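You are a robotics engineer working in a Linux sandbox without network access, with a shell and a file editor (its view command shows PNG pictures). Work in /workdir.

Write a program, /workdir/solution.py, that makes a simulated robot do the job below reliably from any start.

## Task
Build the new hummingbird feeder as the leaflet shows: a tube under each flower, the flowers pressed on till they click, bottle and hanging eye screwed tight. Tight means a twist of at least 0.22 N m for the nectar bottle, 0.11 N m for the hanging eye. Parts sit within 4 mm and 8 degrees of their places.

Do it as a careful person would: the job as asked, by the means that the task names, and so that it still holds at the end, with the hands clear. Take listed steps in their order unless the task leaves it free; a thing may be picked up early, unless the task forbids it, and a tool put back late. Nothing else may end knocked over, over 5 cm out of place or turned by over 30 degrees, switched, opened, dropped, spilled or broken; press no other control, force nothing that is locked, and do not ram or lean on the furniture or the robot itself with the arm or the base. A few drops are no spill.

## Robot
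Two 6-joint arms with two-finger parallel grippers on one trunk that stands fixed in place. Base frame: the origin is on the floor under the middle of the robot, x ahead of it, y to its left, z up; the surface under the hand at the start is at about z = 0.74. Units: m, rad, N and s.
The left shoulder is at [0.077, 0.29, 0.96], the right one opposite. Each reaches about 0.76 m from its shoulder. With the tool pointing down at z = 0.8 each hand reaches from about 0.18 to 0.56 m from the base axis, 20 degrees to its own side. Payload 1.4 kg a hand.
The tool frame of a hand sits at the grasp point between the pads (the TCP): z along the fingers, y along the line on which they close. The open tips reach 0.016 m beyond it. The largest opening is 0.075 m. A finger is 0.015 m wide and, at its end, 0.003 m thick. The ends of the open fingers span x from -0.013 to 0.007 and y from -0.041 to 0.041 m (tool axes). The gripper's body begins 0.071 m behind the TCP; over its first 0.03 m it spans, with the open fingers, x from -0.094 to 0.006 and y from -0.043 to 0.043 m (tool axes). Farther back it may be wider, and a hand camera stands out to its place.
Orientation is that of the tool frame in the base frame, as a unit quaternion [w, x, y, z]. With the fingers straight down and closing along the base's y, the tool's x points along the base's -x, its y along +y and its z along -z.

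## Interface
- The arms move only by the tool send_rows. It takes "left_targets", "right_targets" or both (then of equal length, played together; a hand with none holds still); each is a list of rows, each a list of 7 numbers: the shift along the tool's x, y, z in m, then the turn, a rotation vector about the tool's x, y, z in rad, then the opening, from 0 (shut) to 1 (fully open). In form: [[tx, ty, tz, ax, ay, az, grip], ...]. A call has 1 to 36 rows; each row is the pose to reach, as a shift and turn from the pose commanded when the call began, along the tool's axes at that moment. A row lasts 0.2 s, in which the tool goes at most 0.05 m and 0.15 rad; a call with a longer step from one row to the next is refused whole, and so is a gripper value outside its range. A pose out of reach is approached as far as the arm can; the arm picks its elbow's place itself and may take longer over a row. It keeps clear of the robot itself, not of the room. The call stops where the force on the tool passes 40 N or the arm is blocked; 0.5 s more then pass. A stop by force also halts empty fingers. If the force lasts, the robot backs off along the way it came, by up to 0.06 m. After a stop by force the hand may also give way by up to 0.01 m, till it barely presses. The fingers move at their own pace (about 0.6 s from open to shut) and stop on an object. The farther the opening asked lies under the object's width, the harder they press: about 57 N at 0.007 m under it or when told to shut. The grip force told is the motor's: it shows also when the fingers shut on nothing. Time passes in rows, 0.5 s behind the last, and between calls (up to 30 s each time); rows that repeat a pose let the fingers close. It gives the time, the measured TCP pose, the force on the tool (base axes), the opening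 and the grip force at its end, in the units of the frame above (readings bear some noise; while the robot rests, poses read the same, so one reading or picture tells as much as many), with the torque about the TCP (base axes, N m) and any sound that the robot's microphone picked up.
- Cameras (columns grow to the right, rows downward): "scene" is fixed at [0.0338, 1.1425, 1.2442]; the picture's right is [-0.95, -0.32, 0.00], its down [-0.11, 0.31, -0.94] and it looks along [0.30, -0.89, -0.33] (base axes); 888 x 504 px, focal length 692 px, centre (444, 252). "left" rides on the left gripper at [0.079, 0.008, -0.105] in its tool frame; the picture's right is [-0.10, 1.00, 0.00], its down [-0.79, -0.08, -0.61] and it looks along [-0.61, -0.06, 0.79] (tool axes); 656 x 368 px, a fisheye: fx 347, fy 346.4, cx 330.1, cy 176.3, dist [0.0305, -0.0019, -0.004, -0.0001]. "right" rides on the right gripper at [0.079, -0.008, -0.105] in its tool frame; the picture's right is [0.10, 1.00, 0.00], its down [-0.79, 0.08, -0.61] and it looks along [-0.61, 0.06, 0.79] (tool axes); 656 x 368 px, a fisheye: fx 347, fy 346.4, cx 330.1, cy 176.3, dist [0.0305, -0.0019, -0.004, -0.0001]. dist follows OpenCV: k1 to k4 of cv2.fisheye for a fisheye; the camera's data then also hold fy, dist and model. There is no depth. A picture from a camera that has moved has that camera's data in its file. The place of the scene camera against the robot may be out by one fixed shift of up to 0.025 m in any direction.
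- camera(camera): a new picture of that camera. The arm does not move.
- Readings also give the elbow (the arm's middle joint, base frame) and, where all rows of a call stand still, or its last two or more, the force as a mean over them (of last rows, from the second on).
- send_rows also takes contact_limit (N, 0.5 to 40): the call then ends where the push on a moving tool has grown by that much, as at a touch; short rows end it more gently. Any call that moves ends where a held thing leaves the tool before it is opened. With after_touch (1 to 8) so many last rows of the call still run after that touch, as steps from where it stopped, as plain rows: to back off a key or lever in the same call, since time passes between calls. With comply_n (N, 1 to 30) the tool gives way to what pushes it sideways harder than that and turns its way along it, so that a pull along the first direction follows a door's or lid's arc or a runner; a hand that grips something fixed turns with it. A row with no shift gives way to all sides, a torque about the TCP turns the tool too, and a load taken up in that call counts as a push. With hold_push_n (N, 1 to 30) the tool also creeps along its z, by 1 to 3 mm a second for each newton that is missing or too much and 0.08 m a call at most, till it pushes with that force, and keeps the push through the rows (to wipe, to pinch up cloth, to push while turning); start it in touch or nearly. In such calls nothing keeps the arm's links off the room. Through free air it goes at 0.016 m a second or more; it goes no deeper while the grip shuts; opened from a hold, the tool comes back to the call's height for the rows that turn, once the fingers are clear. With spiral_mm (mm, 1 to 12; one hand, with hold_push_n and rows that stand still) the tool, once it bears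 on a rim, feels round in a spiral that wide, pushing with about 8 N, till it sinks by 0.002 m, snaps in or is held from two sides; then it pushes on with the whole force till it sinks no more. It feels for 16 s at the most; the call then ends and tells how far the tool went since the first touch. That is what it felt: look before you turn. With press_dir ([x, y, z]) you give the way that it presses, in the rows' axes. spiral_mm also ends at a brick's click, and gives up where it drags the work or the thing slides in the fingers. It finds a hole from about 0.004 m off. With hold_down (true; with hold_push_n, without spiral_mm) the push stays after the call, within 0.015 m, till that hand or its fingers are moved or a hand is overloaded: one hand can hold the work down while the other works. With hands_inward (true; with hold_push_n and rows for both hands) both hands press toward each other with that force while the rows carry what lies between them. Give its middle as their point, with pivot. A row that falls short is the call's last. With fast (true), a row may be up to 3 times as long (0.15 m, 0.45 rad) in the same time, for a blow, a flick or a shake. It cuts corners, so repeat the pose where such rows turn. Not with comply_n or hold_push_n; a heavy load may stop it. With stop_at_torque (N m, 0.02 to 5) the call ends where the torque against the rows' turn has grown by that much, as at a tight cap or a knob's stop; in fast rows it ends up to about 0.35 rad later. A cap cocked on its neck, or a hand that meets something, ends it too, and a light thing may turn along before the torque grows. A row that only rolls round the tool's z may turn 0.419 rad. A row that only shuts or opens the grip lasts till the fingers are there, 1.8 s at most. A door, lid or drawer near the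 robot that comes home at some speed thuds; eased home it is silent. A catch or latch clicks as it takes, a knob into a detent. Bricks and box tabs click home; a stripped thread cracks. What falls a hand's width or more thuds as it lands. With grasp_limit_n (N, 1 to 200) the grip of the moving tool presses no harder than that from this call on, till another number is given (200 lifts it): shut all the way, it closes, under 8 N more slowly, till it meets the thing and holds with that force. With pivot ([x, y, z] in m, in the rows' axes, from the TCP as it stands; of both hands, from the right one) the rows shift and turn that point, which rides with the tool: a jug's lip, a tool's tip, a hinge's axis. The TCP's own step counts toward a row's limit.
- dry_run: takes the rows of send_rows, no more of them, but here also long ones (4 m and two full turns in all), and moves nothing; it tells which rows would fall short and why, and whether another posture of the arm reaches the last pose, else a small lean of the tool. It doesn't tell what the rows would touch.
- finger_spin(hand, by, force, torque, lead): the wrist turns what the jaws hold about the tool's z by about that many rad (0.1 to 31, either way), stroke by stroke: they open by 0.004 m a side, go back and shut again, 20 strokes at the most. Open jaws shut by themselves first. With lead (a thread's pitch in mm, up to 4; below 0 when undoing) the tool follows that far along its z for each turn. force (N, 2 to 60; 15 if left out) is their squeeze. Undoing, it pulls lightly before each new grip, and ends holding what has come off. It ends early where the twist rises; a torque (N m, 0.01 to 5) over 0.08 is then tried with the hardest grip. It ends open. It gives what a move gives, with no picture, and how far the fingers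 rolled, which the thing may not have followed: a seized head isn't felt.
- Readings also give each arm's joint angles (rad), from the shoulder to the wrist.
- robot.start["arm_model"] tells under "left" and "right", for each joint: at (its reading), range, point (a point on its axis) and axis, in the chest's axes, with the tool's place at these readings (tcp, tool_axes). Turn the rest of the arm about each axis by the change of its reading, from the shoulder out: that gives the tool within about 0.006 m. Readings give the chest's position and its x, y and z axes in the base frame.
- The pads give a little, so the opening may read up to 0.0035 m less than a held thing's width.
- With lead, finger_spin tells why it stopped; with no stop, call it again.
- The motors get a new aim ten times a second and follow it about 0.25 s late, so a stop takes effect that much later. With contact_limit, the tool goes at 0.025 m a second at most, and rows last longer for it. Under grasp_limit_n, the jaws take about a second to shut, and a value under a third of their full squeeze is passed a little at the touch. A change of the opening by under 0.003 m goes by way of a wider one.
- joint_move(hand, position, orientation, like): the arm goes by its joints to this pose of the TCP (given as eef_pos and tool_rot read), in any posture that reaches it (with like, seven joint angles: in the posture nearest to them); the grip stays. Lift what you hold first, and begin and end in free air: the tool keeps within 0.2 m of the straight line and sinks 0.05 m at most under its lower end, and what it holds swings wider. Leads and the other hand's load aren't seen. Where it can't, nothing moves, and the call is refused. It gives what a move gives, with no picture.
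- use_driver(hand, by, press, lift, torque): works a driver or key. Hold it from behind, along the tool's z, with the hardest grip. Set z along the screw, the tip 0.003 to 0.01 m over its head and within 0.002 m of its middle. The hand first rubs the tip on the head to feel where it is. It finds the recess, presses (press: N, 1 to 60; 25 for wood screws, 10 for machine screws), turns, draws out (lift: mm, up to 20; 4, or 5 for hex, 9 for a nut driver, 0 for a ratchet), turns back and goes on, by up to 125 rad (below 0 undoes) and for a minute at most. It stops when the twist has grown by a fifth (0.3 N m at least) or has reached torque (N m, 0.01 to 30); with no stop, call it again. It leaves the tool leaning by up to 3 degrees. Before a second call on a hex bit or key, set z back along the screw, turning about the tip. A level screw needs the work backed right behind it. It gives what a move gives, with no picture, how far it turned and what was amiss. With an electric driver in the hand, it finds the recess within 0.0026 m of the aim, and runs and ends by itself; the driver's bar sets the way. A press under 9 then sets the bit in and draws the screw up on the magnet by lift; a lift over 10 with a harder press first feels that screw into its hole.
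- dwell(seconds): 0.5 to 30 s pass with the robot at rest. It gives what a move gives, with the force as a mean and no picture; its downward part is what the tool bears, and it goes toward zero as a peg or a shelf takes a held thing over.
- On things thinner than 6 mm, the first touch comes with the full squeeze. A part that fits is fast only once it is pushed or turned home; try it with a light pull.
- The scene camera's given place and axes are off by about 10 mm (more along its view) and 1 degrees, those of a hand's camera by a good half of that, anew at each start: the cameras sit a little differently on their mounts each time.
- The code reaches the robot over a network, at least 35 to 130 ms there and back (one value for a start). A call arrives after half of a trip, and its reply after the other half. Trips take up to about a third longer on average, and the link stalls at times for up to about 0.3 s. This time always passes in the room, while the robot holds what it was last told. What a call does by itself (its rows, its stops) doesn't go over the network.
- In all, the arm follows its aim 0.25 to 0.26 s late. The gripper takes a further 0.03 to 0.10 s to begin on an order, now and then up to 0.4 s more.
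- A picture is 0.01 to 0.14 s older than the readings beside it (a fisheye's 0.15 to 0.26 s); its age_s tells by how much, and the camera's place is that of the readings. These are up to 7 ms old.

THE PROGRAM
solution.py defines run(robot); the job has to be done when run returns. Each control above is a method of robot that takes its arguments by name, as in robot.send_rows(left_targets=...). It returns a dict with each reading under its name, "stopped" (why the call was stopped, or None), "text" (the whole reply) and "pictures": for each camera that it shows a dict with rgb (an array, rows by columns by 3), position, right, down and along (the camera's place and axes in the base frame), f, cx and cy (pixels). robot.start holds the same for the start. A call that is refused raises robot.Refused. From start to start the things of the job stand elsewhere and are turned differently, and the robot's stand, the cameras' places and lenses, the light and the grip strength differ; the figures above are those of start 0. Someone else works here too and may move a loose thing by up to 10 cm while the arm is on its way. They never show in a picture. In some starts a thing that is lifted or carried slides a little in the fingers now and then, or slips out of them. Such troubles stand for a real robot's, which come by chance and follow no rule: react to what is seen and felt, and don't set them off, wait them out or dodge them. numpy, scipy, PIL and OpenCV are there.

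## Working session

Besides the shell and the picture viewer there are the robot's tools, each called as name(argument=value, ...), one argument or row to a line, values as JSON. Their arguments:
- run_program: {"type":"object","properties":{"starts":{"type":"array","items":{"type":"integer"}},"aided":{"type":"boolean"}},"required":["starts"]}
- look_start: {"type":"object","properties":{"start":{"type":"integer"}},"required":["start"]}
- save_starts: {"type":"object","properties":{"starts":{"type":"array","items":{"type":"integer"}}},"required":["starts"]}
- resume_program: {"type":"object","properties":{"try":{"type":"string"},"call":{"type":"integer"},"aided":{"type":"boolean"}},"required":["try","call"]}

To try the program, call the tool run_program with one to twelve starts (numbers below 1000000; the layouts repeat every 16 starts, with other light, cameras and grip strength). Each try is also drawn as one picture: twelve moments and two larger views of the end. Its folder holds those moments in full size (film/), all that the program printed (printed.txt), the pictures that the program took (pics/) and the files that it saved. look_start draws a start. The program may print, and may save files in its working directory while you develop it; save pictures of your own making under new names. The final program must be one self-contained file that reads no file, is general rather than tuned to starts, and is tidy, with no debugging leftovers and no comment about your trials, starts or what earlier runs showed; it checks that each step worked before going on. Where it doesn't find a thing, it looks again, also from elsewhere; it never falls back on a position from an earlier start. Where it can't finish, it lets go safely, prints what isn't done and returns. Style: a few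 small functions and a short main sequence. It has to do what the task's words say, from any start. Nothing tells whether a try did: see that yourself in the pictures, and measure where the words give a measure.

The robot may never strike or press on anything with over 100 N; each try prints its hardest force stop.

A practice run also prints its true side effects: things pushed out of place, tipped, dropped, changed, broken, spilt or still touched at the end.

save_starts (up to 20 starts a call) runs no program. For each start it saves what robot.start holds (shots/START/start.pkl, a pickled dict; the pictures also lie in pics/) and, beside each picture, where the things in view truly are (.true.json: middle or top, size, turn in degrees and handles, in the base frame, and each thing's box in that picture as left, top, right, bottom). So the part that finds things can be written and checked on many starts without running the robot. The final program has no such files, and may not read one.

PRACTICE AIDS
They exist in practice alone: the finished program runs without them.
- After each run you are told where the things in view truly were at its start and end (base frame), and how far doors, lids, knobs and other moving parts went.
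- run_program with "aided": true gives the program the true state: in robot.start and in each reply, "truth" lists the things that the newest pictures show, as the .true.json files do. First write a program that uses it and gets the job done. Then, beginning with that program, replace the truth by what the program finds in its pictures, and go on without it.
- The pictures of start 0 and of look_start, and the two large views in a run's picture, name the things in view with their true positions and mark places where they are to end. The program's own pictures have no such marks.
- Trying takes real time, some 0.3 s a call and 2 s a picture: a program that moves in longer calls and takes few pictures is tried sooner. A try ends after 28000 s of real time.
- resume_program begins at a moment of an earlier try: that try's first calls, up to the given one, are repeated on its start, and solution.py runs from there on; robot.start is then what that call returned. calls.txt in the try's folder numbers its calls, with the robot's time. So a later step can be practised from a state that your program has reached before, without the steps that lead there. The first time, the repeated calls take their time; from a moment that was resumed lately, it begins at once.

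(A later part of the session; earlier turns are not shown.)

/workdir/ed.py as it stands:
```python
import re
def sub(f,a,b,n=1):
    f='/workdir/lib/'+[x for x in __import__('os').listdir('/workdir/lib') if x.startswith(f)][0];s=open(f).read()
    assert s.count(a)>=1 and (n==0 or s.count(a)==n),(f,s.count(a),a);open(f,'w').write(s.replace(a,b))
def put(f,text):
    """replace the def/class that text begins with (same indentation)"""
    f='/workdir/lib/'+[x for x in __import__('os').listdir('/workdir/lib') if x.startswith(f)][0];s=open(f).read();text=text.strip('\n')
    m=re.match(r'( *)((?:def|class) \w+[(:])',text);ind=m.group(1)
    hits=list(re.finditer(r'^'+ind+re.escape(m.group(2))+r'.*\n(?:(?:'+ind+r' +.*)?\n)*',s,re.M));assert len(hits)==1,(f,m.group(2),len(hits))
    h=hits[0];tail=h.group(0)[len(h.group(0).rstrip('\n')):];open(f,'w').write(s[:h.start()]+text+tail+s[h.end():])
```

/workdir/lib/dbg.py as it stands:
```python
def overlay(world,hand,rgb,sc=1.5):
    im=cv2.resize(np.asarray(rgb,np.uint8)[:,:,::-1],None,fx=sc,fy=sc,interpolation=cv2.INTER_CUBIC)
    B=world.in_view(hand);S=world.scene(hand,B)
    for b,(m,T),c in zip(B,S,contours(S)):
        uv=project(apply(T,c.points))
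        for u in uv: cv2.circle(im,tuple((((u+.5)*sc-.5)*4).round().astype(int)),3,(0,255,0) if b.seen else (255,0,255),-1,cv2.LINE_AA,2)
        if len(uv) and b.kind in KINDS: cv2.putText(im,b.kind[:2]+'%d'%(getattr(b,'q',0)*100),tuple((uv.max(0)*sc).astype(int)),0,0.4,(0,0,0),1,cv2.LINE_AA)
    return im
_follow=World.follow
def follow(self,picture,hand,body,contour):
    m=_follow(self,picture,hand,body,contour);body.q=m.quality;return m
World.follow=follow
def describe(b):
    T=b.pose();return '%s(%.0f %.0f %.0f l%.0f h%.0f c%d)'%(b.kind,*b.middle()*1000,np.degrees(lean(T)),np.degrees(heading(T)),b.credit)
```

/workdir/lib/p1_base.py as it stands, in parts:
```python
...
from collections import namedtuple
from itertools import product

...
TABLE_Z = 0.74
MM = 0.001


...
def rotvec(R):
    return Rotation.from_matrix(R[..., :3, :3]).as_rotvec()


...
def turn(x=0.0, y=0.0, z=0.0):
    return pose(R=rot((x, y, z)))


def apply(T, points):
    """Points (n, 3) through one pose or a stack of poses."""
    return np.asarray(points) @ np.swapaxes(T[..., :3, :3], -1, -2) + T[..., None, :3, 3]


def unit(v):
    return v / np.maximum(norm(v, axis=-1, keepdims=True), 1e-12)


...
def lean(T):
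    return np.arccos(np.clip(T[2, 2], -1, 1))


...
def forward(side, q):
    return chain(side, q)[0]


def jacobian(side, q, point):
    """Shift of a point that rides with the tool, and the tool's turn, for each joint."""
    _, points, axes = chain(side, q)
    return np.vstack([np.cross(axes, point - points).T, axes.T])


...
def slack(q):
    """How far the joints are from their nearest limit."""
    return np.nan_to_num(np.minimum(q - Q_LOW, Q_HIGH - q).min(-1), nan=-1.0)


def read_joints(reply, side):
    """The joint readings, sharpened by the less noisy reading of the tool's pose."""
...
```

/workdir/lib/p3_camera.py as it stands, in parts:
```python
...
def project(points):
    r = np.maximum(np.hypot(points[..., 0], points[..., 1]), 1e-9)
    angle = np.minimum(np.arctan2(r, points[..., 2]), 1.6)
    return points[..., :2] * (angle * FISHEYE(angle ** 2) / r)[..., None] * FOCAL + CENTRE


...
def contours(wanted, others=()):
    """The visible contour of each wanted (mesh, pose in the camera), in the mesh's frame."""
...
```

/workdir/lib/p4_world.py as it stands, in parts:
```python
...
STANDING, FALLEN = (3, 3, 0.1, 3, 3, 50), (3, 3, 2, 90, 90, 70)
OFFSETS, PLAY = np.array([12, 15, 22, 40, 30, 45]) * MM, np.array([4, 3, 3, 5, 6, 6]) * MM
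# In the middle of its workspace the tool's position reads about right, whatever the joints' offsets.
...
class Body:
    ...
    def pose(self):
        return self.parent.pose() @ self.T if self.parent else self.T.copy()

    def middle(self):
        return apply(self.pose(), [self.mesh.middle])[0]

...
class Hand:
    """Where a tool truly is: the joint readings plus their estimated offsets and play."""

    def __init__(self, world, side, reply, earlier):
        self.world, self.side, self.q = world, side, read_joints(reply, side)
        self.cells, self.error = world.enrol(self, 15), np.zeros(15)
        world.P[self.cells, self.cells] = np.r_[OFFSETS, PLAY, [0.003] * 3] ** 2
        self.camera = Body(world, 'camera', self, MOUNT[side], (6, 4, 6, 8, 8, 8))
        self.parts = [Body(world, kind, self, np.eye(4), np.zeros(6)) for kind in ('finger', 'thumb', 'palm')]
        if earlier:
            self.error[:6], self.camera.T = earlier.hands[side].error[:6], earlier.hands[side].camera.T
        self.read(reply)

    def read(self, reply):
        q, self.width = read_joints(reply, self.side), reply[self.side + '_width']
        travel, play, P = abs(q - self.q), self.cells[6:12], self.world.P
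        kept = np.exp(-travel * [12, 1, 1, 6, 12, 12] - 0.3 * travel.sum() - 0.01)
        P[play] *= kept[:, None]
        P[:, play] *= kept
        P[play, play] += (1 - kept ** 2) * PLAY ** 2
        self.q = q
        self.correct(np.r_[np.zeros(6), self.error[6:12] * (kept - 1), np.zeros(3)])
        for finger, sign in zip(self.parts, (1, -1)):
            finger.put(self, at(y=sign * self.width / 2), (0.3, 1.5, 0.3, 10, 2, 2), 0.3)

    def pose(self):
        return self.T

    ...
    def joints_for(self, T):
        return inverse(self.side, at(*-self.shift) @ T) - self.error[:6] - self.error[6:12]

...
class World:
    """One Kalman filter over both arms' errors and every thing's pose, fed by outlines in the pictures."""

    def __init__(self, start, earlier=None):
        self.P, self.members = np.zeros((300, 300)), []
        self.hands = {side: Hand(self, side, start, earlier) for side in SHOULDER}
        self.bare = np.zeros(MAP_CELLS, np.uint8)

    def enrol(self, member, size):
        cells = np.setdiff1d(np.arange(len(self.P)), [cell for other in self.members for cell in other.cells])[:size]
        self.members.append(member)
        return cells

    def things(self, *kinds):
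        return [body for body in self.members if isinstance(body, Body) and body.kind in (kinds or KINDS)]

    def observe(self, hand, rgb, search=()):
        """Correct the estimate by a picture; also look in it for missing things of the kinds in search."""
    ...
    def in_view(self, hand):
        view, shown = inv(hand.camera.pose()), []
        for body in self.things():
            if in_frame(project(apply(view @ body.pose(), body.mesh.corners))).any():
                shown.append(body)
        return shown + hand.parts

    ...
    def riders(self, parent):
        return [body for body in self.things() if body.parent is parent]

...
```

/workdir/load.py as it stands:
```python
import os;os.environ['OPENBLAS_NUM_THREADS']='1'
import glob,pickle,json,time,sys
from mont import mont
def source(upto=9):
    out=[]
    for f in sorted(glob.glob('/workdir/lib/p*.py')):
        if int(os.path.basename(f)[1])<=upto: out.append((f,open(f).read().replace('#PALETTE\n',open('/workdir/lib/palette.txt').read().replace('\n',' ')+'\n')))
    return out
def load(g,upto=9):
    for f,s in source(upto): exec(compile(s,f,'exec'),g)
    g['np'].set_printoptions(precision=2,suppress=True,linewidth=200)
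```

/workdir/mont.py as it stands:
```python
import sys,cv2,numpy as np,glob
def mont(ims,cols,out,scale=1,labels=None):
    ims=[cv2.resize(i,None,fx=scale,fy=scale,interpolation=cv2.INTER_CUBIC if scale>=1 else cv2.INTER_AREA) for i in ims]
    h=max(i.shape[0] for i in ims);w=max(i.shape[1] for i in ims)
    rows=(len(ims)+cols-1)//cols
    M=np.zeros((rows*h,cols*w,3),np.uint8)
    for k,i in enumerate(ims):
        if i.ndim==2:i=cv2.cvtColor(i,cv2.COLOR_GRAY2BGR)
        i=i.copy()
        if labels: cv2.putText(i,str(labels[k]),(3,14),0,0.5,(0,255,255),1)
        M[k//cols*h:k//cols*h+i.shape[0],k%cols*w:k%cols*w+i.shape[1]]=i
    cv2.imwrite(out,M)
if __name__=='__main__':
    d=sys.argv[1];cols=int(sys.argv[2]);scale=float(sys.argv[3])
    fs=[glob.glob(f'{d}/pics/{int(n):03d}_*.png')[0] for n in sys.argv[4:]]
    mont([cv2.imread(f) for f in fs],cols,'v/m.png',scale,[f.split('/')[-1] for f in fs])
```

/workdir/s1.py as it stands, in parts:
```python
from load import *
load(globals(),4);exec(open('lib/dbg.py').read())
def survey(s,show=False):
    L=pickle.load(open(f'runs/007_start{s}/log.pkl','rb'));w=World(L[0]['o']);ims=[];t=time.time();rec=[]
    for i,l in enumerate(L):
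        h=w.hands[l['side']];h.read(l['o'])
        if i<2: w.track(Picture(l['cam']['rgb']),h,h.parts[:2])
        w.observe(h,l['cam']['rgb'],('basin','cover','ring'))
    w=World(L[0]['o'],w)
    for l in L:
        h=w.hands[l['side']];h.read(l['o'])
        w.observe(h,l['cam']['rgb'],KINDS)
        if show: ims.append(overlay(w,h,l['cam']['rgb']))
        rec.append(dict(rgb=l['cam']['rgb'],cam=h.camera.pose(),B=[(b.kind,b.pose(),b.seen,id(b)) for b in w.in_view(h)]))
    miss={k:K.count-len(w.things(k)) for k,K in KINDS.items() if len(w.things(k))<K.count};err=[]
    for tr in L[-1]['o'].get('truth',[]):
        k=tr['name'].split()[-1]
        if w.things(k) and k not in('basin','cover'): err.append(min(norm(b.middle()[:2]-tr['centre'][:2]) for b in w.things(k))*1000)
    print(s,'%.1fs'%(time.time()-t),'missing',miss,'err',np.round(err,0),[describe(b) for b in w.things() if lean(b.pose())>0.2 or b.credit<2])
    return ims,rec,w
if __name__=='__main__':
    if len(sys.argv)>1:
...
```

```bash
cd /workdir; cat > lib/p5_plan.py <<'E'
# ---------------------------------------------------------------- planning

FULL_OPENING = 0.075
TIP_CORNERS = np.array([[0.006, 0, 0.016], [-0.005, 0, 0.016]])
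LENS = np.array([0.0795, 0, -0.1055])
ALL_ROUND = np.arange(24) * pi / 12

# How a part is held: the height on its axis, the directions in which the pads may close and its width there (mm).
HOLDS = {
    'basin': [(57, ALL_ROUND, 18)],
    'cover': [(14.5, ALL_ROUND, 37.6)],
    'tube': [(26, ALL_ROUND, 14.3)],
    'flower': [(14, np.arange(10) * pi / 5, 30)],
    'perch': [(36, (0, pi), 7.7), (36, (pi / 2, -pi / 2), 56)],
    'ring': [(3, ALL_ROUND, 35.5)],
    'bottle': [(76, ALL_ROUND, 56)],
    'moat': [(21, ALL_ROUND, 51.5)],
    'eye': [(26, (pi / 2, -pi / 2), 5), (26, (0, pi), 28)],
}
Grasp = namedtuple('Grasp', 'T width tilt')
Plan = namedtuple('Plan', 'side grasp opening goal')


def robot_dots():
    """The robot's own plate and shoulders."""
    plate = product((0.09, 0.12, 0.15), np.arange(-0.45, 0.46, 0.01), (0.81, 0.835, 0.86))
    posts = [(x + dx, y + dy, z) for x, y, _ in SHOULDER.values() for dx, dy in arc(0.075) for z in np.arange(0.87, 1.1, 0.02)]
    return np.array([*plate, *posts]) + [0.008, 0, 0]


def unknown_dots(world):
    """A steep hill over every large place far back where neither bare table nor a known thing has shown."""
    unknown = cv2.morphologyEx(1 - world.bare, cv2.MORPH_CLOSE, np.ones((5, 5))) & (1 - footprints(world.things(), 0.02))
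    unknown = cv2.morphologyEx(unknown, cv2.MORPH_OPEN, np.ones((11, 11)))
    unknown[(MAP_POINTS[..., 0] < 0.5) | (abs(MAP_POINTS[..., 1]) > 0.52)] = 0
    height = cv2.distanceTransform(unknown, cv2.DIST_L2, 3) * CELL * 3
    return (MAP_POINTS + height[..., None] * [0, 0, 1])[(height > 0) & (height < 0.3)][::3]


def footprints(bodies, margin):
    taken = np.zeros(MAP_CELLS, np.uint8)
    for body in bodies:
        cells = ((apply(body.pose(), body.mesh.dots)[:, :2] - MAP_CORNER) / CELL).round().astype(int)
        taken[tuple(np.clip(cells, 0, np.array(MAP_CELLS) - 1).T)] = 1
    return (cv2.distanceTransform(1 - taken, cv2.DIST_L2, 3) * CELL <= margin).astype(np.uint8)


def obstacles(world, moving=None):
    """Dots on everything but the thing that is being moved and what rides on it."""
    fixed = [body for body in world.things() if not moving or moving not in (body, body.parent)]
    return np.vstack([robot_dots(), unknown_dots(world), *[apply(body.pose(), body.mesh.dots) for body in fixed]])


def hand_clearance(T, opening, dots):
    """The gap between the dots and the fingers, palm and camera of a hand at T."""
    x, y, z = apply(inv(T), dots).T
    y = abs(y) - opening / 2
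    thickness = np.interp(z, (-0.06, -0.011, 0.016), (0.026, 0.0076, 0.003))
    fingers = np.max([x - 0.006, z - 0.016, -0.06 - z, 0.7 * (z - x - 0.021), -y - 0.01, y - thickness], 0)
    y = y + opening / 2
    palm = np.max([x - 0.006, -0.094 - x, z + 0.06, -0.25 - z, y - 0.05], 0)
    camera = np.sqrt((x - np.clip(x, 0, LENS[0])) ** 2 + np.maximum(y - 0.008, 0) ** 2 + (z - LENS[2]) ** 2) - 0.018
    over_table = apply(T, [LENS, (-0.094, 0, -0.066)])[:, 2] - TABLE_Z - [0.014, 0]
    return min(fingers.min(), palm.min() - 0.003, camera.min() - 0.003, over_table.min())


def load_clearance(T, mesh, dots):
    x, y, z = apply(inv(T), dots).T
    return np.max([np.hypot(x, y) - norm(mesh.corners[:, :2], axis=1).max(), -z, z - 2 * mesh.middle[2]], 0).min()


def grasps(kind, T):
    """Tool poses that hold a part at pose T, with the pads closing level."""
    floor = apply(T, MESH[kind].corners)[:, 2].min()
    for height, directions, width in HOLDS[kind]:
        point = apply(T, [[0, 0, height * MM]])[0]
        for x, y, z in np.c_[np.cos(directions), np.sin(directions)] @ T[:3, :2].T:
            for tilt in np.radians(np.arange(-56, 57, 7)) if abs(z) < 0.14 else ():
                tool = at(*point) @ turn(z=np.arctan2(-x, y)) @ turn(y=-tilt) @ DOWN @ at(0.001 - 0.003 * np.sin(tilt), 0, -0.009)
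                lift = max(floor, TABLE_Z) + 0.001 - apply(tool, TIP_CORNERS)[:, 2].min()
                yield Grasp(at(z=max(lift, 0)) @ tool, width * MM, tilt)


def backed_off(T, distance):
    return at(*unit([0, 0, 1] - T[:3, 2]) * distance) @ T


def strain(hand, T):
    """A cost that grows near the arm's limits and is endless beyond them."""
    q = hand.joints_for(T)
    cost = 0.1 * q[..., 5] ** 2 + np.maximum(0.3 - slack(q), 0) * 2 + np.maximum(0.9 - q[..., 2], 0) * 1.5
    return np.where((slack(q) > 0.06) & (q[..., 2] > 0.42), cost, np.inf)


def crowding(clearance):
    return np.inf if clearance < 0.001 else 3 * max(1 - clearance / 0.012, 0) ** 2


def plan_transfer(world, body, goals, rise, tilts=(-1, 1), sides=SHOULDER):
    """The easiest arm, grasp and goal for moving a part; it comes down on the goal from rise above."""
    options = [grasp for grasp in grasps(body.kind, body.pose()) if tilts[0] <= grasp.tilt <= tilts[1]]
    if not options or not len(goals):
        return None
    dots, picks = obstacles(world, body), np.array([grasp.T for grasp in options])
    best = np.inf, None
    for hand in (world.hands[side] for side in sides):
        cost = strain(hand, picks) + 0.1 * strain(hand, np.array([backed_off(T, 0.045) for T in picks]))
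        cost += [2 * (grasp.tilt - 0.1) ** 2 + 20 * grasp.width for grasp in options]
        for k in np.argsort(cost):
            if cost[k] >= best[0]:
                break
            width, places = options[k].width, goals @ inv(body.pose()) @ picks[k]
            total = cost[k] + strain(hand, places) + 0.1 * strain(hand, at(z=rise) @ places)
            if total.min() < best[0]:
                tight, opening = min((crowding(hand_clearance(picks[k], opening, dots)) + 2e-4 / (opening - width) ** 2, opening)
                                     for opening in np.minimum(width + np.array([0.009, 0.014, 0.022]), FULL_OPENING))
                for g in np.argsort(total)[:10]:
                    if total[g] + tight < best[0]:
                        full = total[g] + tight + crowding(hand_clearance(places[g], width + 0.008, dots) + 0.003)
                        best = min(best, (full, Plan(hand.side, options[k], opening, g)), key=lambda pair: pair[0])
    return best[1]


def straight(hand, start, end, step):
    """Joint angles along the straight way between two tool poses."""
    shift, spin = end[:3, 3] - start[:3, 3], rotvec(end @ inv(start))
    shares = np.linspace(0, 1, int(max(norm(shift) / step, norm(spin) / 0.09)) + 2)[1:]
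    return hand.joints_for(np.array([pose(start[:3, 3] + shift * s, rot(spin * s) @ start[:3, :3]) for s in shares]))


def raised(hand, T, height):
    """Joint angles for the pose lifted to a height, drawn in toward or out from the shoulder as reach demands."""
    inward = unit((SHOULDER[hand.side] - T[:3, 3]) * [1, 1, 0])
    for draw, tilt in sorted(product(np.arange(0, 0.2, 0.02), (0, 0.2, 0.4, 0.7)), key=lambda pair: pair[0] + pair[1] / 4):
        R = rot(np.cross([0, 0, 1], inward) * tilt) @ T[:3, :3]
        q = hand.joints_for(pose([*(T[:3, 3] + inward * draw)[:2], max(T[2, 3], height)], R))
        if slack(q) > 0.04 and q[2] > 0.38:
            return q
    return hand.joints_for(T)


def plan_route(world, hand, end, opening, load):
    """The lowest way up, across and down that keeps the hand and its load well clear of everything."""
    dots, best = obstacles(world, load), (-np.inf, None)

    def clearance(T):
        return min(hand_clearance(T, opening, dots), load_clearance(T @ load.T, load.mesh, dots) if load else 1)

    ends = [(T[:3, 3], clearance(T)) for T in (hand.T, end)]
    for height in min(hand.T[2, 3], end[2, 3]) + np.arange(0, 0.3, 0.025):
        corners = [hand.q, raised(hand, hand.T, height), raised(hand, end, height), hand.joints_for(end)]
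        if np.isnan(corners).any():
            continue
        path = np.vstack([np.linspace(a, b, int(abs((b - a) * [1.3, 1.3, 1, 1, 1, 0.7]).max() / 0.085) + 2)
                          for a, b in zip(corners, corners[1:])])
        margin = min(clearance(T) - min(0.02, *[gap + 0.15 * norm(T[:3, 3] - p) - 0.003 for p, gap in ends])
                     for T in map(hand.true_pose, path))
        best = max(best, (margin, path), key=lambda pair: pair[0])
        if margin > 0:
            break
    return best[1]


def free_spots(world, body, centre, count=8):
    """Places on the bare table with room around them for the body, the nearest to a point first."""
    others = [other for other in world.things() if body not in (other, other.parent)]
    table = cv2.morphologyEx(world.bare | footprints(world.things(), 0.02), cv2.MORPH_CLOSE, np.ones((7, 7)))
    radius = norm(body.mesh.corners[:, :2], axis=1).max()
    room = (cv2.distanceTransform(table, cv2.DIST_L2, 3) * CELL > max(0.75 * radius, 0.06)) & (footprints(others, max(radius + 0.02, 0.05)) == 0)
    points, spots = MAP_POINTS[room][:, :2], []
    while len(points) and len(spots) < count:
        spots.append(points[norm(points - centre, axis=1).argmin()])
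        points = points[norm(points - spots[-1], axis=1) > 0.04]
    return spots
E
cat > lib/p6_arm.py <<'E'
# ---------------------------------------------------------------- moving an arm

FRICTION = np.array([8, 23, 15, 17, 16, 13]) * MM


class Mishap(Exception):
    """A step did not work out."""


class Arm:
    """Moves one hand to true poses, leading each joint by as much as its friction holds it back."""

    def __init__(self, robot, world, side):
        self.robot, self.world, self.side = robot, world, side
        self.command, self.opening = self.hand.q, FULL_OPENING
        self.sag, self.kick = np.zeros(6), FRICTION * 1.25

    @property
    def hand(self):
        return self.world.hands[self.side]

    @property
    def load(self):
        return next(iter(self.world.riders(self.hand)), None)

    def send(self, commands, **options):
        """Play joint commands as rows; steps that are too long for a row are split."""
        path = [self.command]
        for q in np.clip(commands, Q_LOW + [0, 0, 0.3, 0.01, 0.01, 0.01], Q_HIGH - 0.01):
            step = inv(forward(self.side, path[-1])) @ forward(self.side, q)
            path += list(np.linspace(path[-1], q, int(max(norm(step[:3, 3]) / 0.047, norm(rotvec(step)) / 0.143)) + 2)[1:])
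        for first in range(1, len(path), 36):
            steps = [inv(forward(self.side, self.command)) @ forward(self.side, q) for q in path[first:first + 36]]
            rows = [[*T[:3, 3].tolist(), *rotvec(T).tolist(), float(self.opening / FULL_OPENING)] for T in steps]
            reply = self.robot.send_rows(**{self.side + '_targets': rows}, **options)
            self.command = path[first + len(rows) - 1]
            self.hand.read(reply)
            if reply['stopped'] or 'out of reach' in reply['text']:
                self.rest()
                raise Mishap(reply['stopped'] or 'a pose was out of reach')
        return reply

    def rest(self):
        """Command the pose that the hand is in."""
        T, self.command = forward(self.side, self.hand.q), self.hand.q
        orientation = np.roll(Rotation.from_matrix(T[:3, :3]).as_quat(), 1)
        with suppress(self.robot.Refused):
            self.hand.read(self.robot.joint_move(hand=self.side, position=T[:3, 3].tolist(), orientation=orientation.tolist()))

    def follow(self, path, hold=2, relax=True, **options):
        if path is None or np.isnan(path).any():
            raise Mishap('there is no way to that pose')
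        path = np.vstack([self.hand.q, path])
        lead, commands = np.zeros(6), []
        for before, q in zip(path, path[1:]):
            lead = np.clip(lead + (q - before) / 0.0015, -1, 1)
            commands.append(q + self.sag + lead * FRICTION)
        return self.send(commands + commands[-1:] * hold + [path[-1] + self.sag] * relax, **options)

    def move(self, T, step=0.01, **options):
        return self.follow(straight(self.hand, self.hand.T, T, step), **options)

    def travel(self, T):
        self.follow(plan_route(self.world, self.hand, T, max(self.opening, self.hand.width), self.load))
        self.learn_sag()

    def learn_sag(self):
        self.sag += 0.25 * np.clip(self.command - self.sag - self.hand.q, -0.01, 0.01) * [0, 1, 1, 1, 0.5, 0]

    def settle(self, T, point, across=0.0005, height=0.0012):
        """Bring a point of the tool to where it is at T: by the whole arm, then by small kicks of the wrist."""
        for attempt in range(12):
            here = apply(self.hand.T, [point])[0]
            shift, spin = apply(T, [point])[0] - here, rotvec(T @ inv(self.hand.T))
            if attempt < 6 and (abs(shift[2]) > height * (1 + attempt / 6) or norm(shift) > 0.004 or norm(spin[:2]) > 0.03):
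                self.move(T)
                self.learn_sag()
            elif norm(shift[:2]) > across or abs(spin[2]) > 0.012:
                J = jacobian(self.side, self.hand.q + self.hand.error[:6], here - self.hand.shift)[[0, 1, 5], 3:]
                self.flick(np.r_[0, 0, 0, np.clip(np.linalg.solve(J, [*shift[:2], spin[2]]), -0.04, 0.04)])
            else:
                break

    def flick(self, wanted):
        wanted = wanted * (abs(wanted) > [1, 1, 1, 0.001, 0.0015, 0.003])
        before = self.hand.q
        self.send([before + self.sag + np.sign(wanted) * self.kick + np.clip(1.5 * wanted, -0.015, 0.015) + wanted,
                   before + self.sag + wanted])
        short = np.sign(wanted) * (before + wanted - self.hand.q)
        self.kick = np.clip(self.kick + np.clip(0.7 * short, -0.002, 0.002), 0.7 * FRICTION, 2 * FRICTION)

    def grip(self, opening, **options):
        self.opening = min(opening, FULL_OPENING)
        return self.send([self.command] * 2, **options)

    def look(self, search=()):
        rgb = self.robot.camera(camera=self.side)['pictures'][self.side]['rgb']
        self.world.observe(self.hand, rgb, search)
        return rgb
E
cat > lib/p7_job.py <<'E'
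# ---------------------------------------------------------------- handling parts

# Where each part sits on the basin, and how far above that its lowest end meets the mouth of its place.
Place = namedtuple('Place', 'seats depth')
PLACES = {
    'cover': Place([at(z=0.027)], 0.0375),
    'tube': Place([T @ at(0.05, 0, 0.011) for T in FIVE], 0.02),
    'flower': Place([T @ at(0.05, 0, 0.031) for T in FIVE], 0.0117),
    'perch': Place([T @ at(0.1039, 0, 0.004) for T in FIVE], 0.0165),
    'ring': Place([at(z=0.048)], 0.0165),
}
# Poses of the right hand from which the table is looked over: x, y, z, turn and tilt.
PARK = (0.27, -0.48, 0.97, 0.9, 0)
VIEWS = [(0.30, -0.18, 0.96, 1.4, 0), (0.42, -0.14, 0.97, 0.3, 0.2), (0.36, -0.24, 0.96, -1.2, 0), (0.43, -0.36, 0.97, 0, 0.2)]


def view_pose(side, x, y, z, yaw, tilt):
    sign = 1 if side == 'right' else -1
    return at(x, y * sign, z) @ turn(z=yaw * sign) @ turn(y=-tilt) @ DOWN


def turns_of(kind, seats):
    """The seats, each in every turn at which the part fits it."""
    period = KINDS[kind].period if kind in ('cover', 'perch') else pi / 12
    return np.array([seat @ turn(z=yaw) for seat in seats for yaw in np.arange(0, 2 * pi - 0.01, period)])


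class Builder:
    def __init__(self, robot):
        self.robot, self.world = robot, World(robot.start)
        self.arms = {side: Arm(robot, self.world, side) for side in SHOULDER}

    @property
    def basin(self):
        return self.world.things('basin')[0]

    def park(self, arm):
        T = view_pose(arm.side, *PARK)
        if norm((arm.hand.T - T)[:3, 3]) > 0.04:
            arm.travel(T)

    def use(self, side):
        """The arm of that side, with the other one out of its way."""
        for arm in self.arms.values():
            if arm.side != side:
                self.park(arm)
        return self.arms[side]

    def calibrate(self):
        """Look over the table; the arms' offsets are found from its large things first, then everything is."""
        shots = [(side, arm.hand.q, arm.hand.width, self.robot.start['pictures'][side]['rgb']) for side, arm in self.arms.items()]
        large = ('basin', 'cover', 'ring')
        for side, _, _, rgb in shots * 2:
            self.world.observe(self.world.hands[side], rgb, large)
        for side, view in [('right', PARK), *product(['left'], VIEWS + [PARK]), *product(['right'], VIEWS[::-1])]:
            arm = self.arms[side]
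            arm.opening = 0.008
            arm.travel(view_pose(side, *view))
            shots.append((side, arm.hand.q, arm.hand.width, arm.look(large)))
        self.world.start_over()
        for side, q, width, rgb in shots:
            self.world.hands[side].moved(q, width)
            self.world.observe(self.world.hands[side], rgb, KINDS)

    def pick(self, body, plan):
        arm, hold = self.use(plan.side), inv(body.pose()) @ plan.grasp.T
        arm.opening = plan.opening
        arm.travel(backed_off(plan.grasp.T, 0.045))
        for distance in (0.02, 0):
            arm.look()
            if not body.seen:
                raise Mishap(f'the {body.kind} is not where it was')
            T = backed_off(body.pose() @ hold, distance)
            arm.settle(T, (0, 0, 0.009), *((0.002, 0.004) if distance else (0.001, 0.0012)))
        arm.look()
        if not body.seen:
            raise Mishap(f'the {body.kind} is not where it was')
        arm.settle(body.pose() @ hold, (0, 0, 0.009), 0.0007, 0.002)
        arm.grip(plan.grasp.width + 0.004)
        arm.grip(0)
        if not -0.0045 < arm.hand.width - plan.grasp.width < 0.003:
            arm.grip(plan.opening)
            raise Mishap(f'the fingers missed the {body.kind}')
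        T = inv(arm.hand.T) @ body.pose()
        body.put(arm.hand, T, IN_HAND, 0.4, np.array([0, 0, 0.009]))
        arm.move(at(z=0.025) @ arm.hand.T, 0.005)
        arm.look()
        return arm

    def aim(self, arm, seat, gap, rough=False):
        """Hold the load's lower end just over a place, so that a dip of the shoulder alone sets it in."""
        body = arm.load
        for _ in range(1 if rough else 5):
            arm.look()
            if not self.basin.seen:
                raise Mishap('the basin is not where it was')
            mouth = self.basin.pose() @ seat
            dip = jacobian(arm.side, arm.hand.q, mouth[:3, 3])[:3, 1]
            above = (body.pose() - mouth)[2, 3]
            near = 0.0005 < above < gap + 0.0015
            goal = at(*dip / dip[2] * (above if near else gap)) @ mouth
            if near and norm((goal - body.pose())[:2, 3]) < 0.0006:
                break
            arm.settle(goal @ inv(body.T), body.T[:3, 3], *((0.003, 0.003) if rough else (0.0004, 0.0012)))

    def insert(self, arm, seat):
        body = arm.load
        depth = PLACES[body.kind].depth
        mouth = at(z=depth) @ seat
        arm.travel(self.basin.pose() @ at(z=0.02) @ mouth @ inv(body.T))
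        self.aim(arm, mouth, 0.005, rough=True)

        def sunk():
            return (self.basin.pose() @ mouth - body.pose())[2, 3]

        for _ in range(5):
            self.aim(arm, mouth, 0.002)
            dip = jacobian(arm.side, arm.hand.q, body.pose()[:3, 3])[2, 1]
            arm.follow([arm.hand.q + np.eye(6)[1] * (sunk() - 0.002) / dip])
            note('dip', sunk())
            arm.move(self.basin.pose() @ at(z=-0.008) @ mouth @ inv(body.T), 0.003)
            note('enter', sunk())
            if sunk() > 0.004:
                return
            arm.look()
            arm.move(at(z=0.003 + sunk()) @ arm.hand.T)
        raise Mishap(f'the {body.kind} did not go in')

    def release(self, arm, parent, T):
        body = arm.load
        arm.grip(arm.hand.width + 0.011)
        body.put(parent, T, SEATED if parent else STANDING)
        arm.move(backed_off(arm.hand.T, 0.03), 0.006)
        arm.look()

    def open_seats(self, kind):
        taken = [body.T for body in self.world.riders(self.basin) if body.kind == kind]
        return [seat for seat in PLACES[kind].seats if all(norm((seat - T)[:2, 3]) > 0.02 for T in taken)]

    def fit(self, kind):
        seats = turns_of(kind, self.open_seats(kind))
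        for body in self.world.things(kind):
            plan = not body.parent and plan_transfer(self.world, body, self.basin.pose() @ at(z=0.004) @ seats, PLACES[kind].depth + 0.02)
            if plan:
                arm, seat = self.pick(body, plan), seats[plan.goal]
                self.insert(arm, seat)
                arm.move(self.basin.pose() @ at(z=-0.012 if kind == 'flower' else -0.002) @ seat @ inv(body.T), 0.004)
                note('seated', (inv(seat) @ inv(self.basin.pose()) @ body.pose())[:3, 3])
                self.release(arm, self.basin, seat)
                note('after', (inv(seat) @ body.T)[:3, 3], body.seen)
                return
        raise Mishap('no plan')
E
cat > e.py <<'E'
from ed import *
sub('p1','from itertools','from contextlib import suppress\nfrom itertools')
sub('p4','OFFSETS, PLAY =','IN_HAND, SEATED = (2, 2, 2, 40, 60, 40), (1.5, 1.5, 2, 20, 20, 30)\nOFFSETS, PLAY =')
sub('p4','''    def __init__(self, world, side, reply, earlier):
        self.world, self.side, self.q = world, side, read_joints(reply, side)
        self.cells, self.error = world.enrol(self, 15), np.zeros(15)
''','''    def __init__(self, world, side, q, offsets, mount):
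        self.world, self.side, self.q = world, side, q
        self.cells, self.error = world.enrol(self, 15), np.r_[offsets, np.zeros(9)]
''')
sub('p4','self, MOUNT[side], (6','self, mount, (6')
sub('p4','''        if earlier:
            self.error[:6], self.camera.T = earlier.hands[side].error[:6], earlier.hands[side].camera.T
        self.read(reply)

    def read(self, reply):
        q, self.width = read_joints(reply, self.side), reply[self.side + '_width']
''','''        self.moved(q, FULL_OPENING)

    def read(self, reply):
        self.moved(read_joints(reply, self.side), reply[self.side + '_width'])

    def moved(self, q, width):
''')
sub('p4','        self.q = q\n','        self.q, self.width = q, width\n')
sub('p4','''    def __init__(self, start, earlier=None):
        self.P, self.members = np.zeros((300, 300)), []
        self.hands = {side: Hand(self, side, start, earlier) for side in SHOULDER}
        self.bare = np.zeros(MAP_CELLS, np.uint8)
''','''    def __init__(self, start):
        self.reset([(side, read_joints(start, side), np.zeros(6), MOUNT[side]) for side in SHOULDER])

    def start_over(self):
        """Forget everything, but begin from what has been learnt of the arms."""
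        self.reset([(side, hand.q, hand.error[:6], hand.camera.T) for side, hand in self.hands.items()])

    def reset(self, hands):
        self.P, self.members, self.bare = np.zeros((260, 260)), [], np.zeros(MAP_CELLS, np.uint8)
        self.hands = {hand[0]: Hand(self, *hand) for hand in hands}
''')
sub('p5','FULL_OPENING = 0.075\n','');sub('p1','MM = 0.001\n','FULL_OPENING = 0.075\nMM = 0.001\n')
s=open('s1.py').read().replace("w=World(L[0]['o'],w)","w.start_over()");open('s1.py','w').write(s)
E
python3 e.py; cat >> lib/dbg.py <<'E'
class G: t=0;calls=0;log=None;n=0;rec=None;world=None;last=None
def fmt(a):
    if isinstance(a,(float,np.floating)): return '%.1f'%(a*1000)
    if isinstance(a,np.ndarray): return '['+' '.join('%.1f'%(x*1000) for x in a.ravel())+']'
    return str(a)
def note(*a):
    if G.log is None: G.log=open('log.txt','w')
    print('%d t%.0f'%(G.calls,G.t),*map(fmt,a),file=G.log,flush=True)
class Spy:
    def __init__(s,robot): s.r=robot;s.start=robot.start;s.Refused=robot.Refused;s.known=set(robot.start)|{'stopped','text','pictures','truth'}
    def __getattr__(s,name):
        def call(**k):
            G.calls+=1;o=getattr(s.r,name)(**k);G.t=o.get('t',G.t)
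            if 't' in o: G.last=o
            if 'truth' in o: G.truth=o['truth']
            x={a:b for a,b in o.items() if a not in s.known and 'mean' not in a}
            if x or o.get('stopped'): note('  reply',name,o.get('stopped') or '',x)
            return o
        return call
if 'Builder' in globals():
    _look=Arm.look
    def look(self,*a,**k):
        rgb=_look(self,*a,**k);h=self.hand
        if G.rec is None: G.rec=open('rec.pkl','wb')
        pickle.dump(dict(call=G.calls,side=self.side,q=h.q,err=h.error.copy(),hand=h.T,w=h.width,cam=h.camera.pose(),truth=getattr(G,'truth',None),B=[(b.kind,b.pose(),b.seen,id(b)) for b in self.world.in_view(h)],Q=[getattr(b,'q',0) for b in self.world.in_view(h)]),G.rec);G.rec.flush()
        return rgb
    Arm.look=look
    _pick=Builder.pick
    def pick(self,body,plan,*a):
        note('PICK',describe(body),plan.side,'tilt %.0f'%np.degrees(plan.grasp.tilt),'w',plan.grasp.width,'open',plan.opening)
        arm=_pick(self,body,plan,*a);D=body.T@inv(inv(plan.grasp.T)@G.T0) if 0 else body.T
        note('  held w',arm.hand.width,D[:3,3],'lean',lean(body.pose()),'q%.2f'%body.q);return arm
    Builder.pick=pick
def save(b,name):
    r=b.robot
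    for o in (b,*b.arms.values()): o.robot=None
    import types;m=sys.modules.setdefault('dev',types.ModuleType('dev'))
    for c in (Builder,Arm,World,Hand,Body,Mesh): c.__module__='dev';setattr(m,c.__name__,c)
    M={x:x.mesh for x in b.world.members if isinstance(x,Body)}
    for x in M: x.mesh=None
    pickle.dump(b,open(f'state_{G.calls:04d}_{name}.pkl','wb'))
    for x in M: x.mesh=M[x]
    for o in (b,*b.arms.values()): o.robot=r
def restore(f,robot=None):
    import types;m=sys.modules.setdefault('dev',types.ModuleType('dev'))
    for c in (Builder,Arm,World,Hand,Body,Mesh): setattr(m,c.__name__,c)
    f=sorted(glob.glob('/workdir/runs/'+f))[-1];b=pickle.load(open(f,'rb'));G.calls=int(os.path.basename(f)[6:10])
    for x in b.world.members:
        if isinstance(x,Body): x.mesh=MESH.get(x.kind)
    for o in (b,*b.arms.values()): o.robot=robot
    return b
E
cat > view.py <<'E'
# view.py run cols scale [x0 y0 x1 y1] -- calls   (a-b ranges allowed; prefix r = raw)
from load import *
load(globals(),4);exec(open('lib/dbg.py').read())
def records(d):
    f=open(d+'/rec.pkl','rb');R=[]
    while 1:
        try: R.append(pickle.load(f))
        except Exception: break
    P=[p for p in sorted(glob.glob(d+'/pics/*.png'),key=lambda p:int(os.path.basename(p).split('_')[0])) if '/000_' not in p and 'scene' not in p]
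    for r,p in zip(R,P[len(P)-len(R):] if len(P)>len(R)+1 else P): r['file']=p
    return R
def draw(r,sc,box,raw=False):
    im=cv2.resize(cv2.imread(r['file']),None,fx=sc,fy=sc,interpolation=cv2.INTER_CUBIC);S=[(MESH[k],inv(r['cam'])@T) for k,T,_,_ in r['B']]
    for b,q,(m,T),c in zip(r['B'],r['Q'],S,contours(S)) if not raw else ():
        uv=project(apply(T,c.points))
        for u in uv: cv2.circle(im,tuple((((u+.5)*sc-.5)*4).round().astype(int)),2,(0,255,0) if b[2] else (255,0,255),-1,cv2.LINE_AA,2)
        if len(uv) and b[0] in KINDS: cv2.putText(im,b[0][:2]+'%d'%(q*100),tuple((uv[uv[:,0].argmax()]*sc).astype(int)),0,0.4,(0,0,0),1,cv2.LINE_AA)
    x0,y0,x1,y1=(int(v*sc) for v in box);return im[y0:y1,x0:x1]
if __name__=='__main__':
    a=sys.argv;k=a.index('--');d=sorted(glob.glob(f'runs/{a[1]}*'))[0];R=records(d);box=list(map(int,a[4:k])) or (0,0,656,330);ims=[];lab=[]
    for x in a[k+1:]:
        raw=x[0]=='r';x=x.lstrip('r')
        sel=[r for r in R if int(x.split('-')[0])<=r['call']<=int(x.split('-')[1])] if '-' in x else [min(R,key=lambda r:abs(r['call']-int(x)))]
        ims+=[draw(r,float(a[3]),box,raw) for r in sel];lab+=['%d%s'%(r['call'],r['side'][0]) for r in sel]
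    mont(ims,int(a[2]),'v/m.png',1,lab)
E
cat > solution.py <<'E'
import sys;sys.path.insert(0,'/workdir')
from load import *
load(globals());exec(open('/workdir/lib/dbg.py').read())
def run(robot):
    b=Builder(Spy(robot));b.calibrate();note(*map(describe,b.world.things()));save(b,'survey')
    for kind in ('cover','tube','tube','flower','perch','ring'):
        if kind=='flower': PLACES['flower'].seats[:]=[s for s in PLACES['flower'].seats if all(norm((s-t)[:2,3])>0.01 for t in b.open_seats('tube'))]
        b.fit(kind);save(b,kind)
E
cat > fake.py <<'E'
# crude offline smoke test: kinematic robot, stored picture
from load import *
load(globals());exec(open('lib/dbg.py').read())
L=pickle.load(open('runs/007_start21/log.pkl','rb'));w=World(L[0]['o'])
for l in L: h=w.hands[l['side']];h.read(l['o']);w.observe(h,l['cam']['rgb'],KINDS)
basin=w.things('basin')[0]
for kind in PLACES:
    for b in w.things(kind):
        t=time.time();p=plan_transfer(w,b,basin.pose()@at(z=.004)@turns_of(kind,PLACES[kind].seats),0.04);t1=time.time()
        r=p and plan_route(w,w.hands[p.side],backed_off(p.grasp.T,.045),p.opening,None)
        print(describe(b),p and (p.side,round(p.grasp.tilt,2),p.opening,len(r)),'%.2f %.2f'%(t1-t,time.time()-t1))
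E
python3 fake.py
```

```text
cover(502 115 750 l0 h55 c2) ('left', np.float64(0.37), np.float64(0.0596), 14) 0.17 0.01
tube(368 176 756 l0 h1 c2) ('left', np.float64(0.24), np.float64(0.0363), 14) 0.19 0.01
tube(375 68 756 l0 h-1 c2) ('right', np.float64(0.12), np.float64(0.0363), 20) 0.30 0.02
tube(246 -73 756 l0 h0 c2) ('right', np.float64(0.12), np.float64(0.0363), 21) 0.32 0.02
tube(271 187 756 l0 h-1 c2) ('left', np.float64(0.0), np.float64(0.0363), 15) 0.37 0.01
tube(454 290 756 l0 h-2 c2) ('left', np.float64(0.24), np.float64(0.0363), 13) 0.17 0.01
flower(438 -348 749 l0 h18 c2) ('right', np.float64(0.12), np.float64(0.052), 10) 0.08 0.01
flower(376 -376 749 l0 h51 c2) ('right', np.float64(0.12), np.float64(0.052), 12) 0.07 0.01
flower(425 -534 749 l0 h21 c2) ('right', np.float64(0.12), np.float64(0.052), 13) 0.07 0.01
flower(558 -49 749 l0 h-4 c2) ('right', np.float64(0.49), np.float64(0.052), 15) 0.04 0.01
flower(231 -500 749 l0 h65 c2) ('right', np.float64(0.12), np.float64(0.052), 18) 0.09 0.02
perch(301 -386 765 l0 h93 c2) ('right', np.float64(0.12), np.float64(0.029699999999999997), 15) 0.02 0.01
perch(299 -340 765 l0 h93 c2) ('right', np.float64(0.12), np.float64(0.029699999999999997), 16) 0.02 0.01
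perch(297 -294 765 l0 h93 c2) ('right', np.float64(0.12), np.float64(0.029699999999999997), 16) 0.03 0.01
perch(303 -432 765 l0 h92 c2) ('right', np.float64(0.12), np.float64(0.029699999999999997), 14) 0.02 0.01
perch(305 -478 765 l0 h92 c2) ('right', np.float64(0.12), np.float64(0.029699999999999997), 13) 0.02 0.01
ring(336 353 743 l0 h-1 c2) ('left', np.float64(0.37), np.float64(0.0575), 18) 0.34 0.01
```

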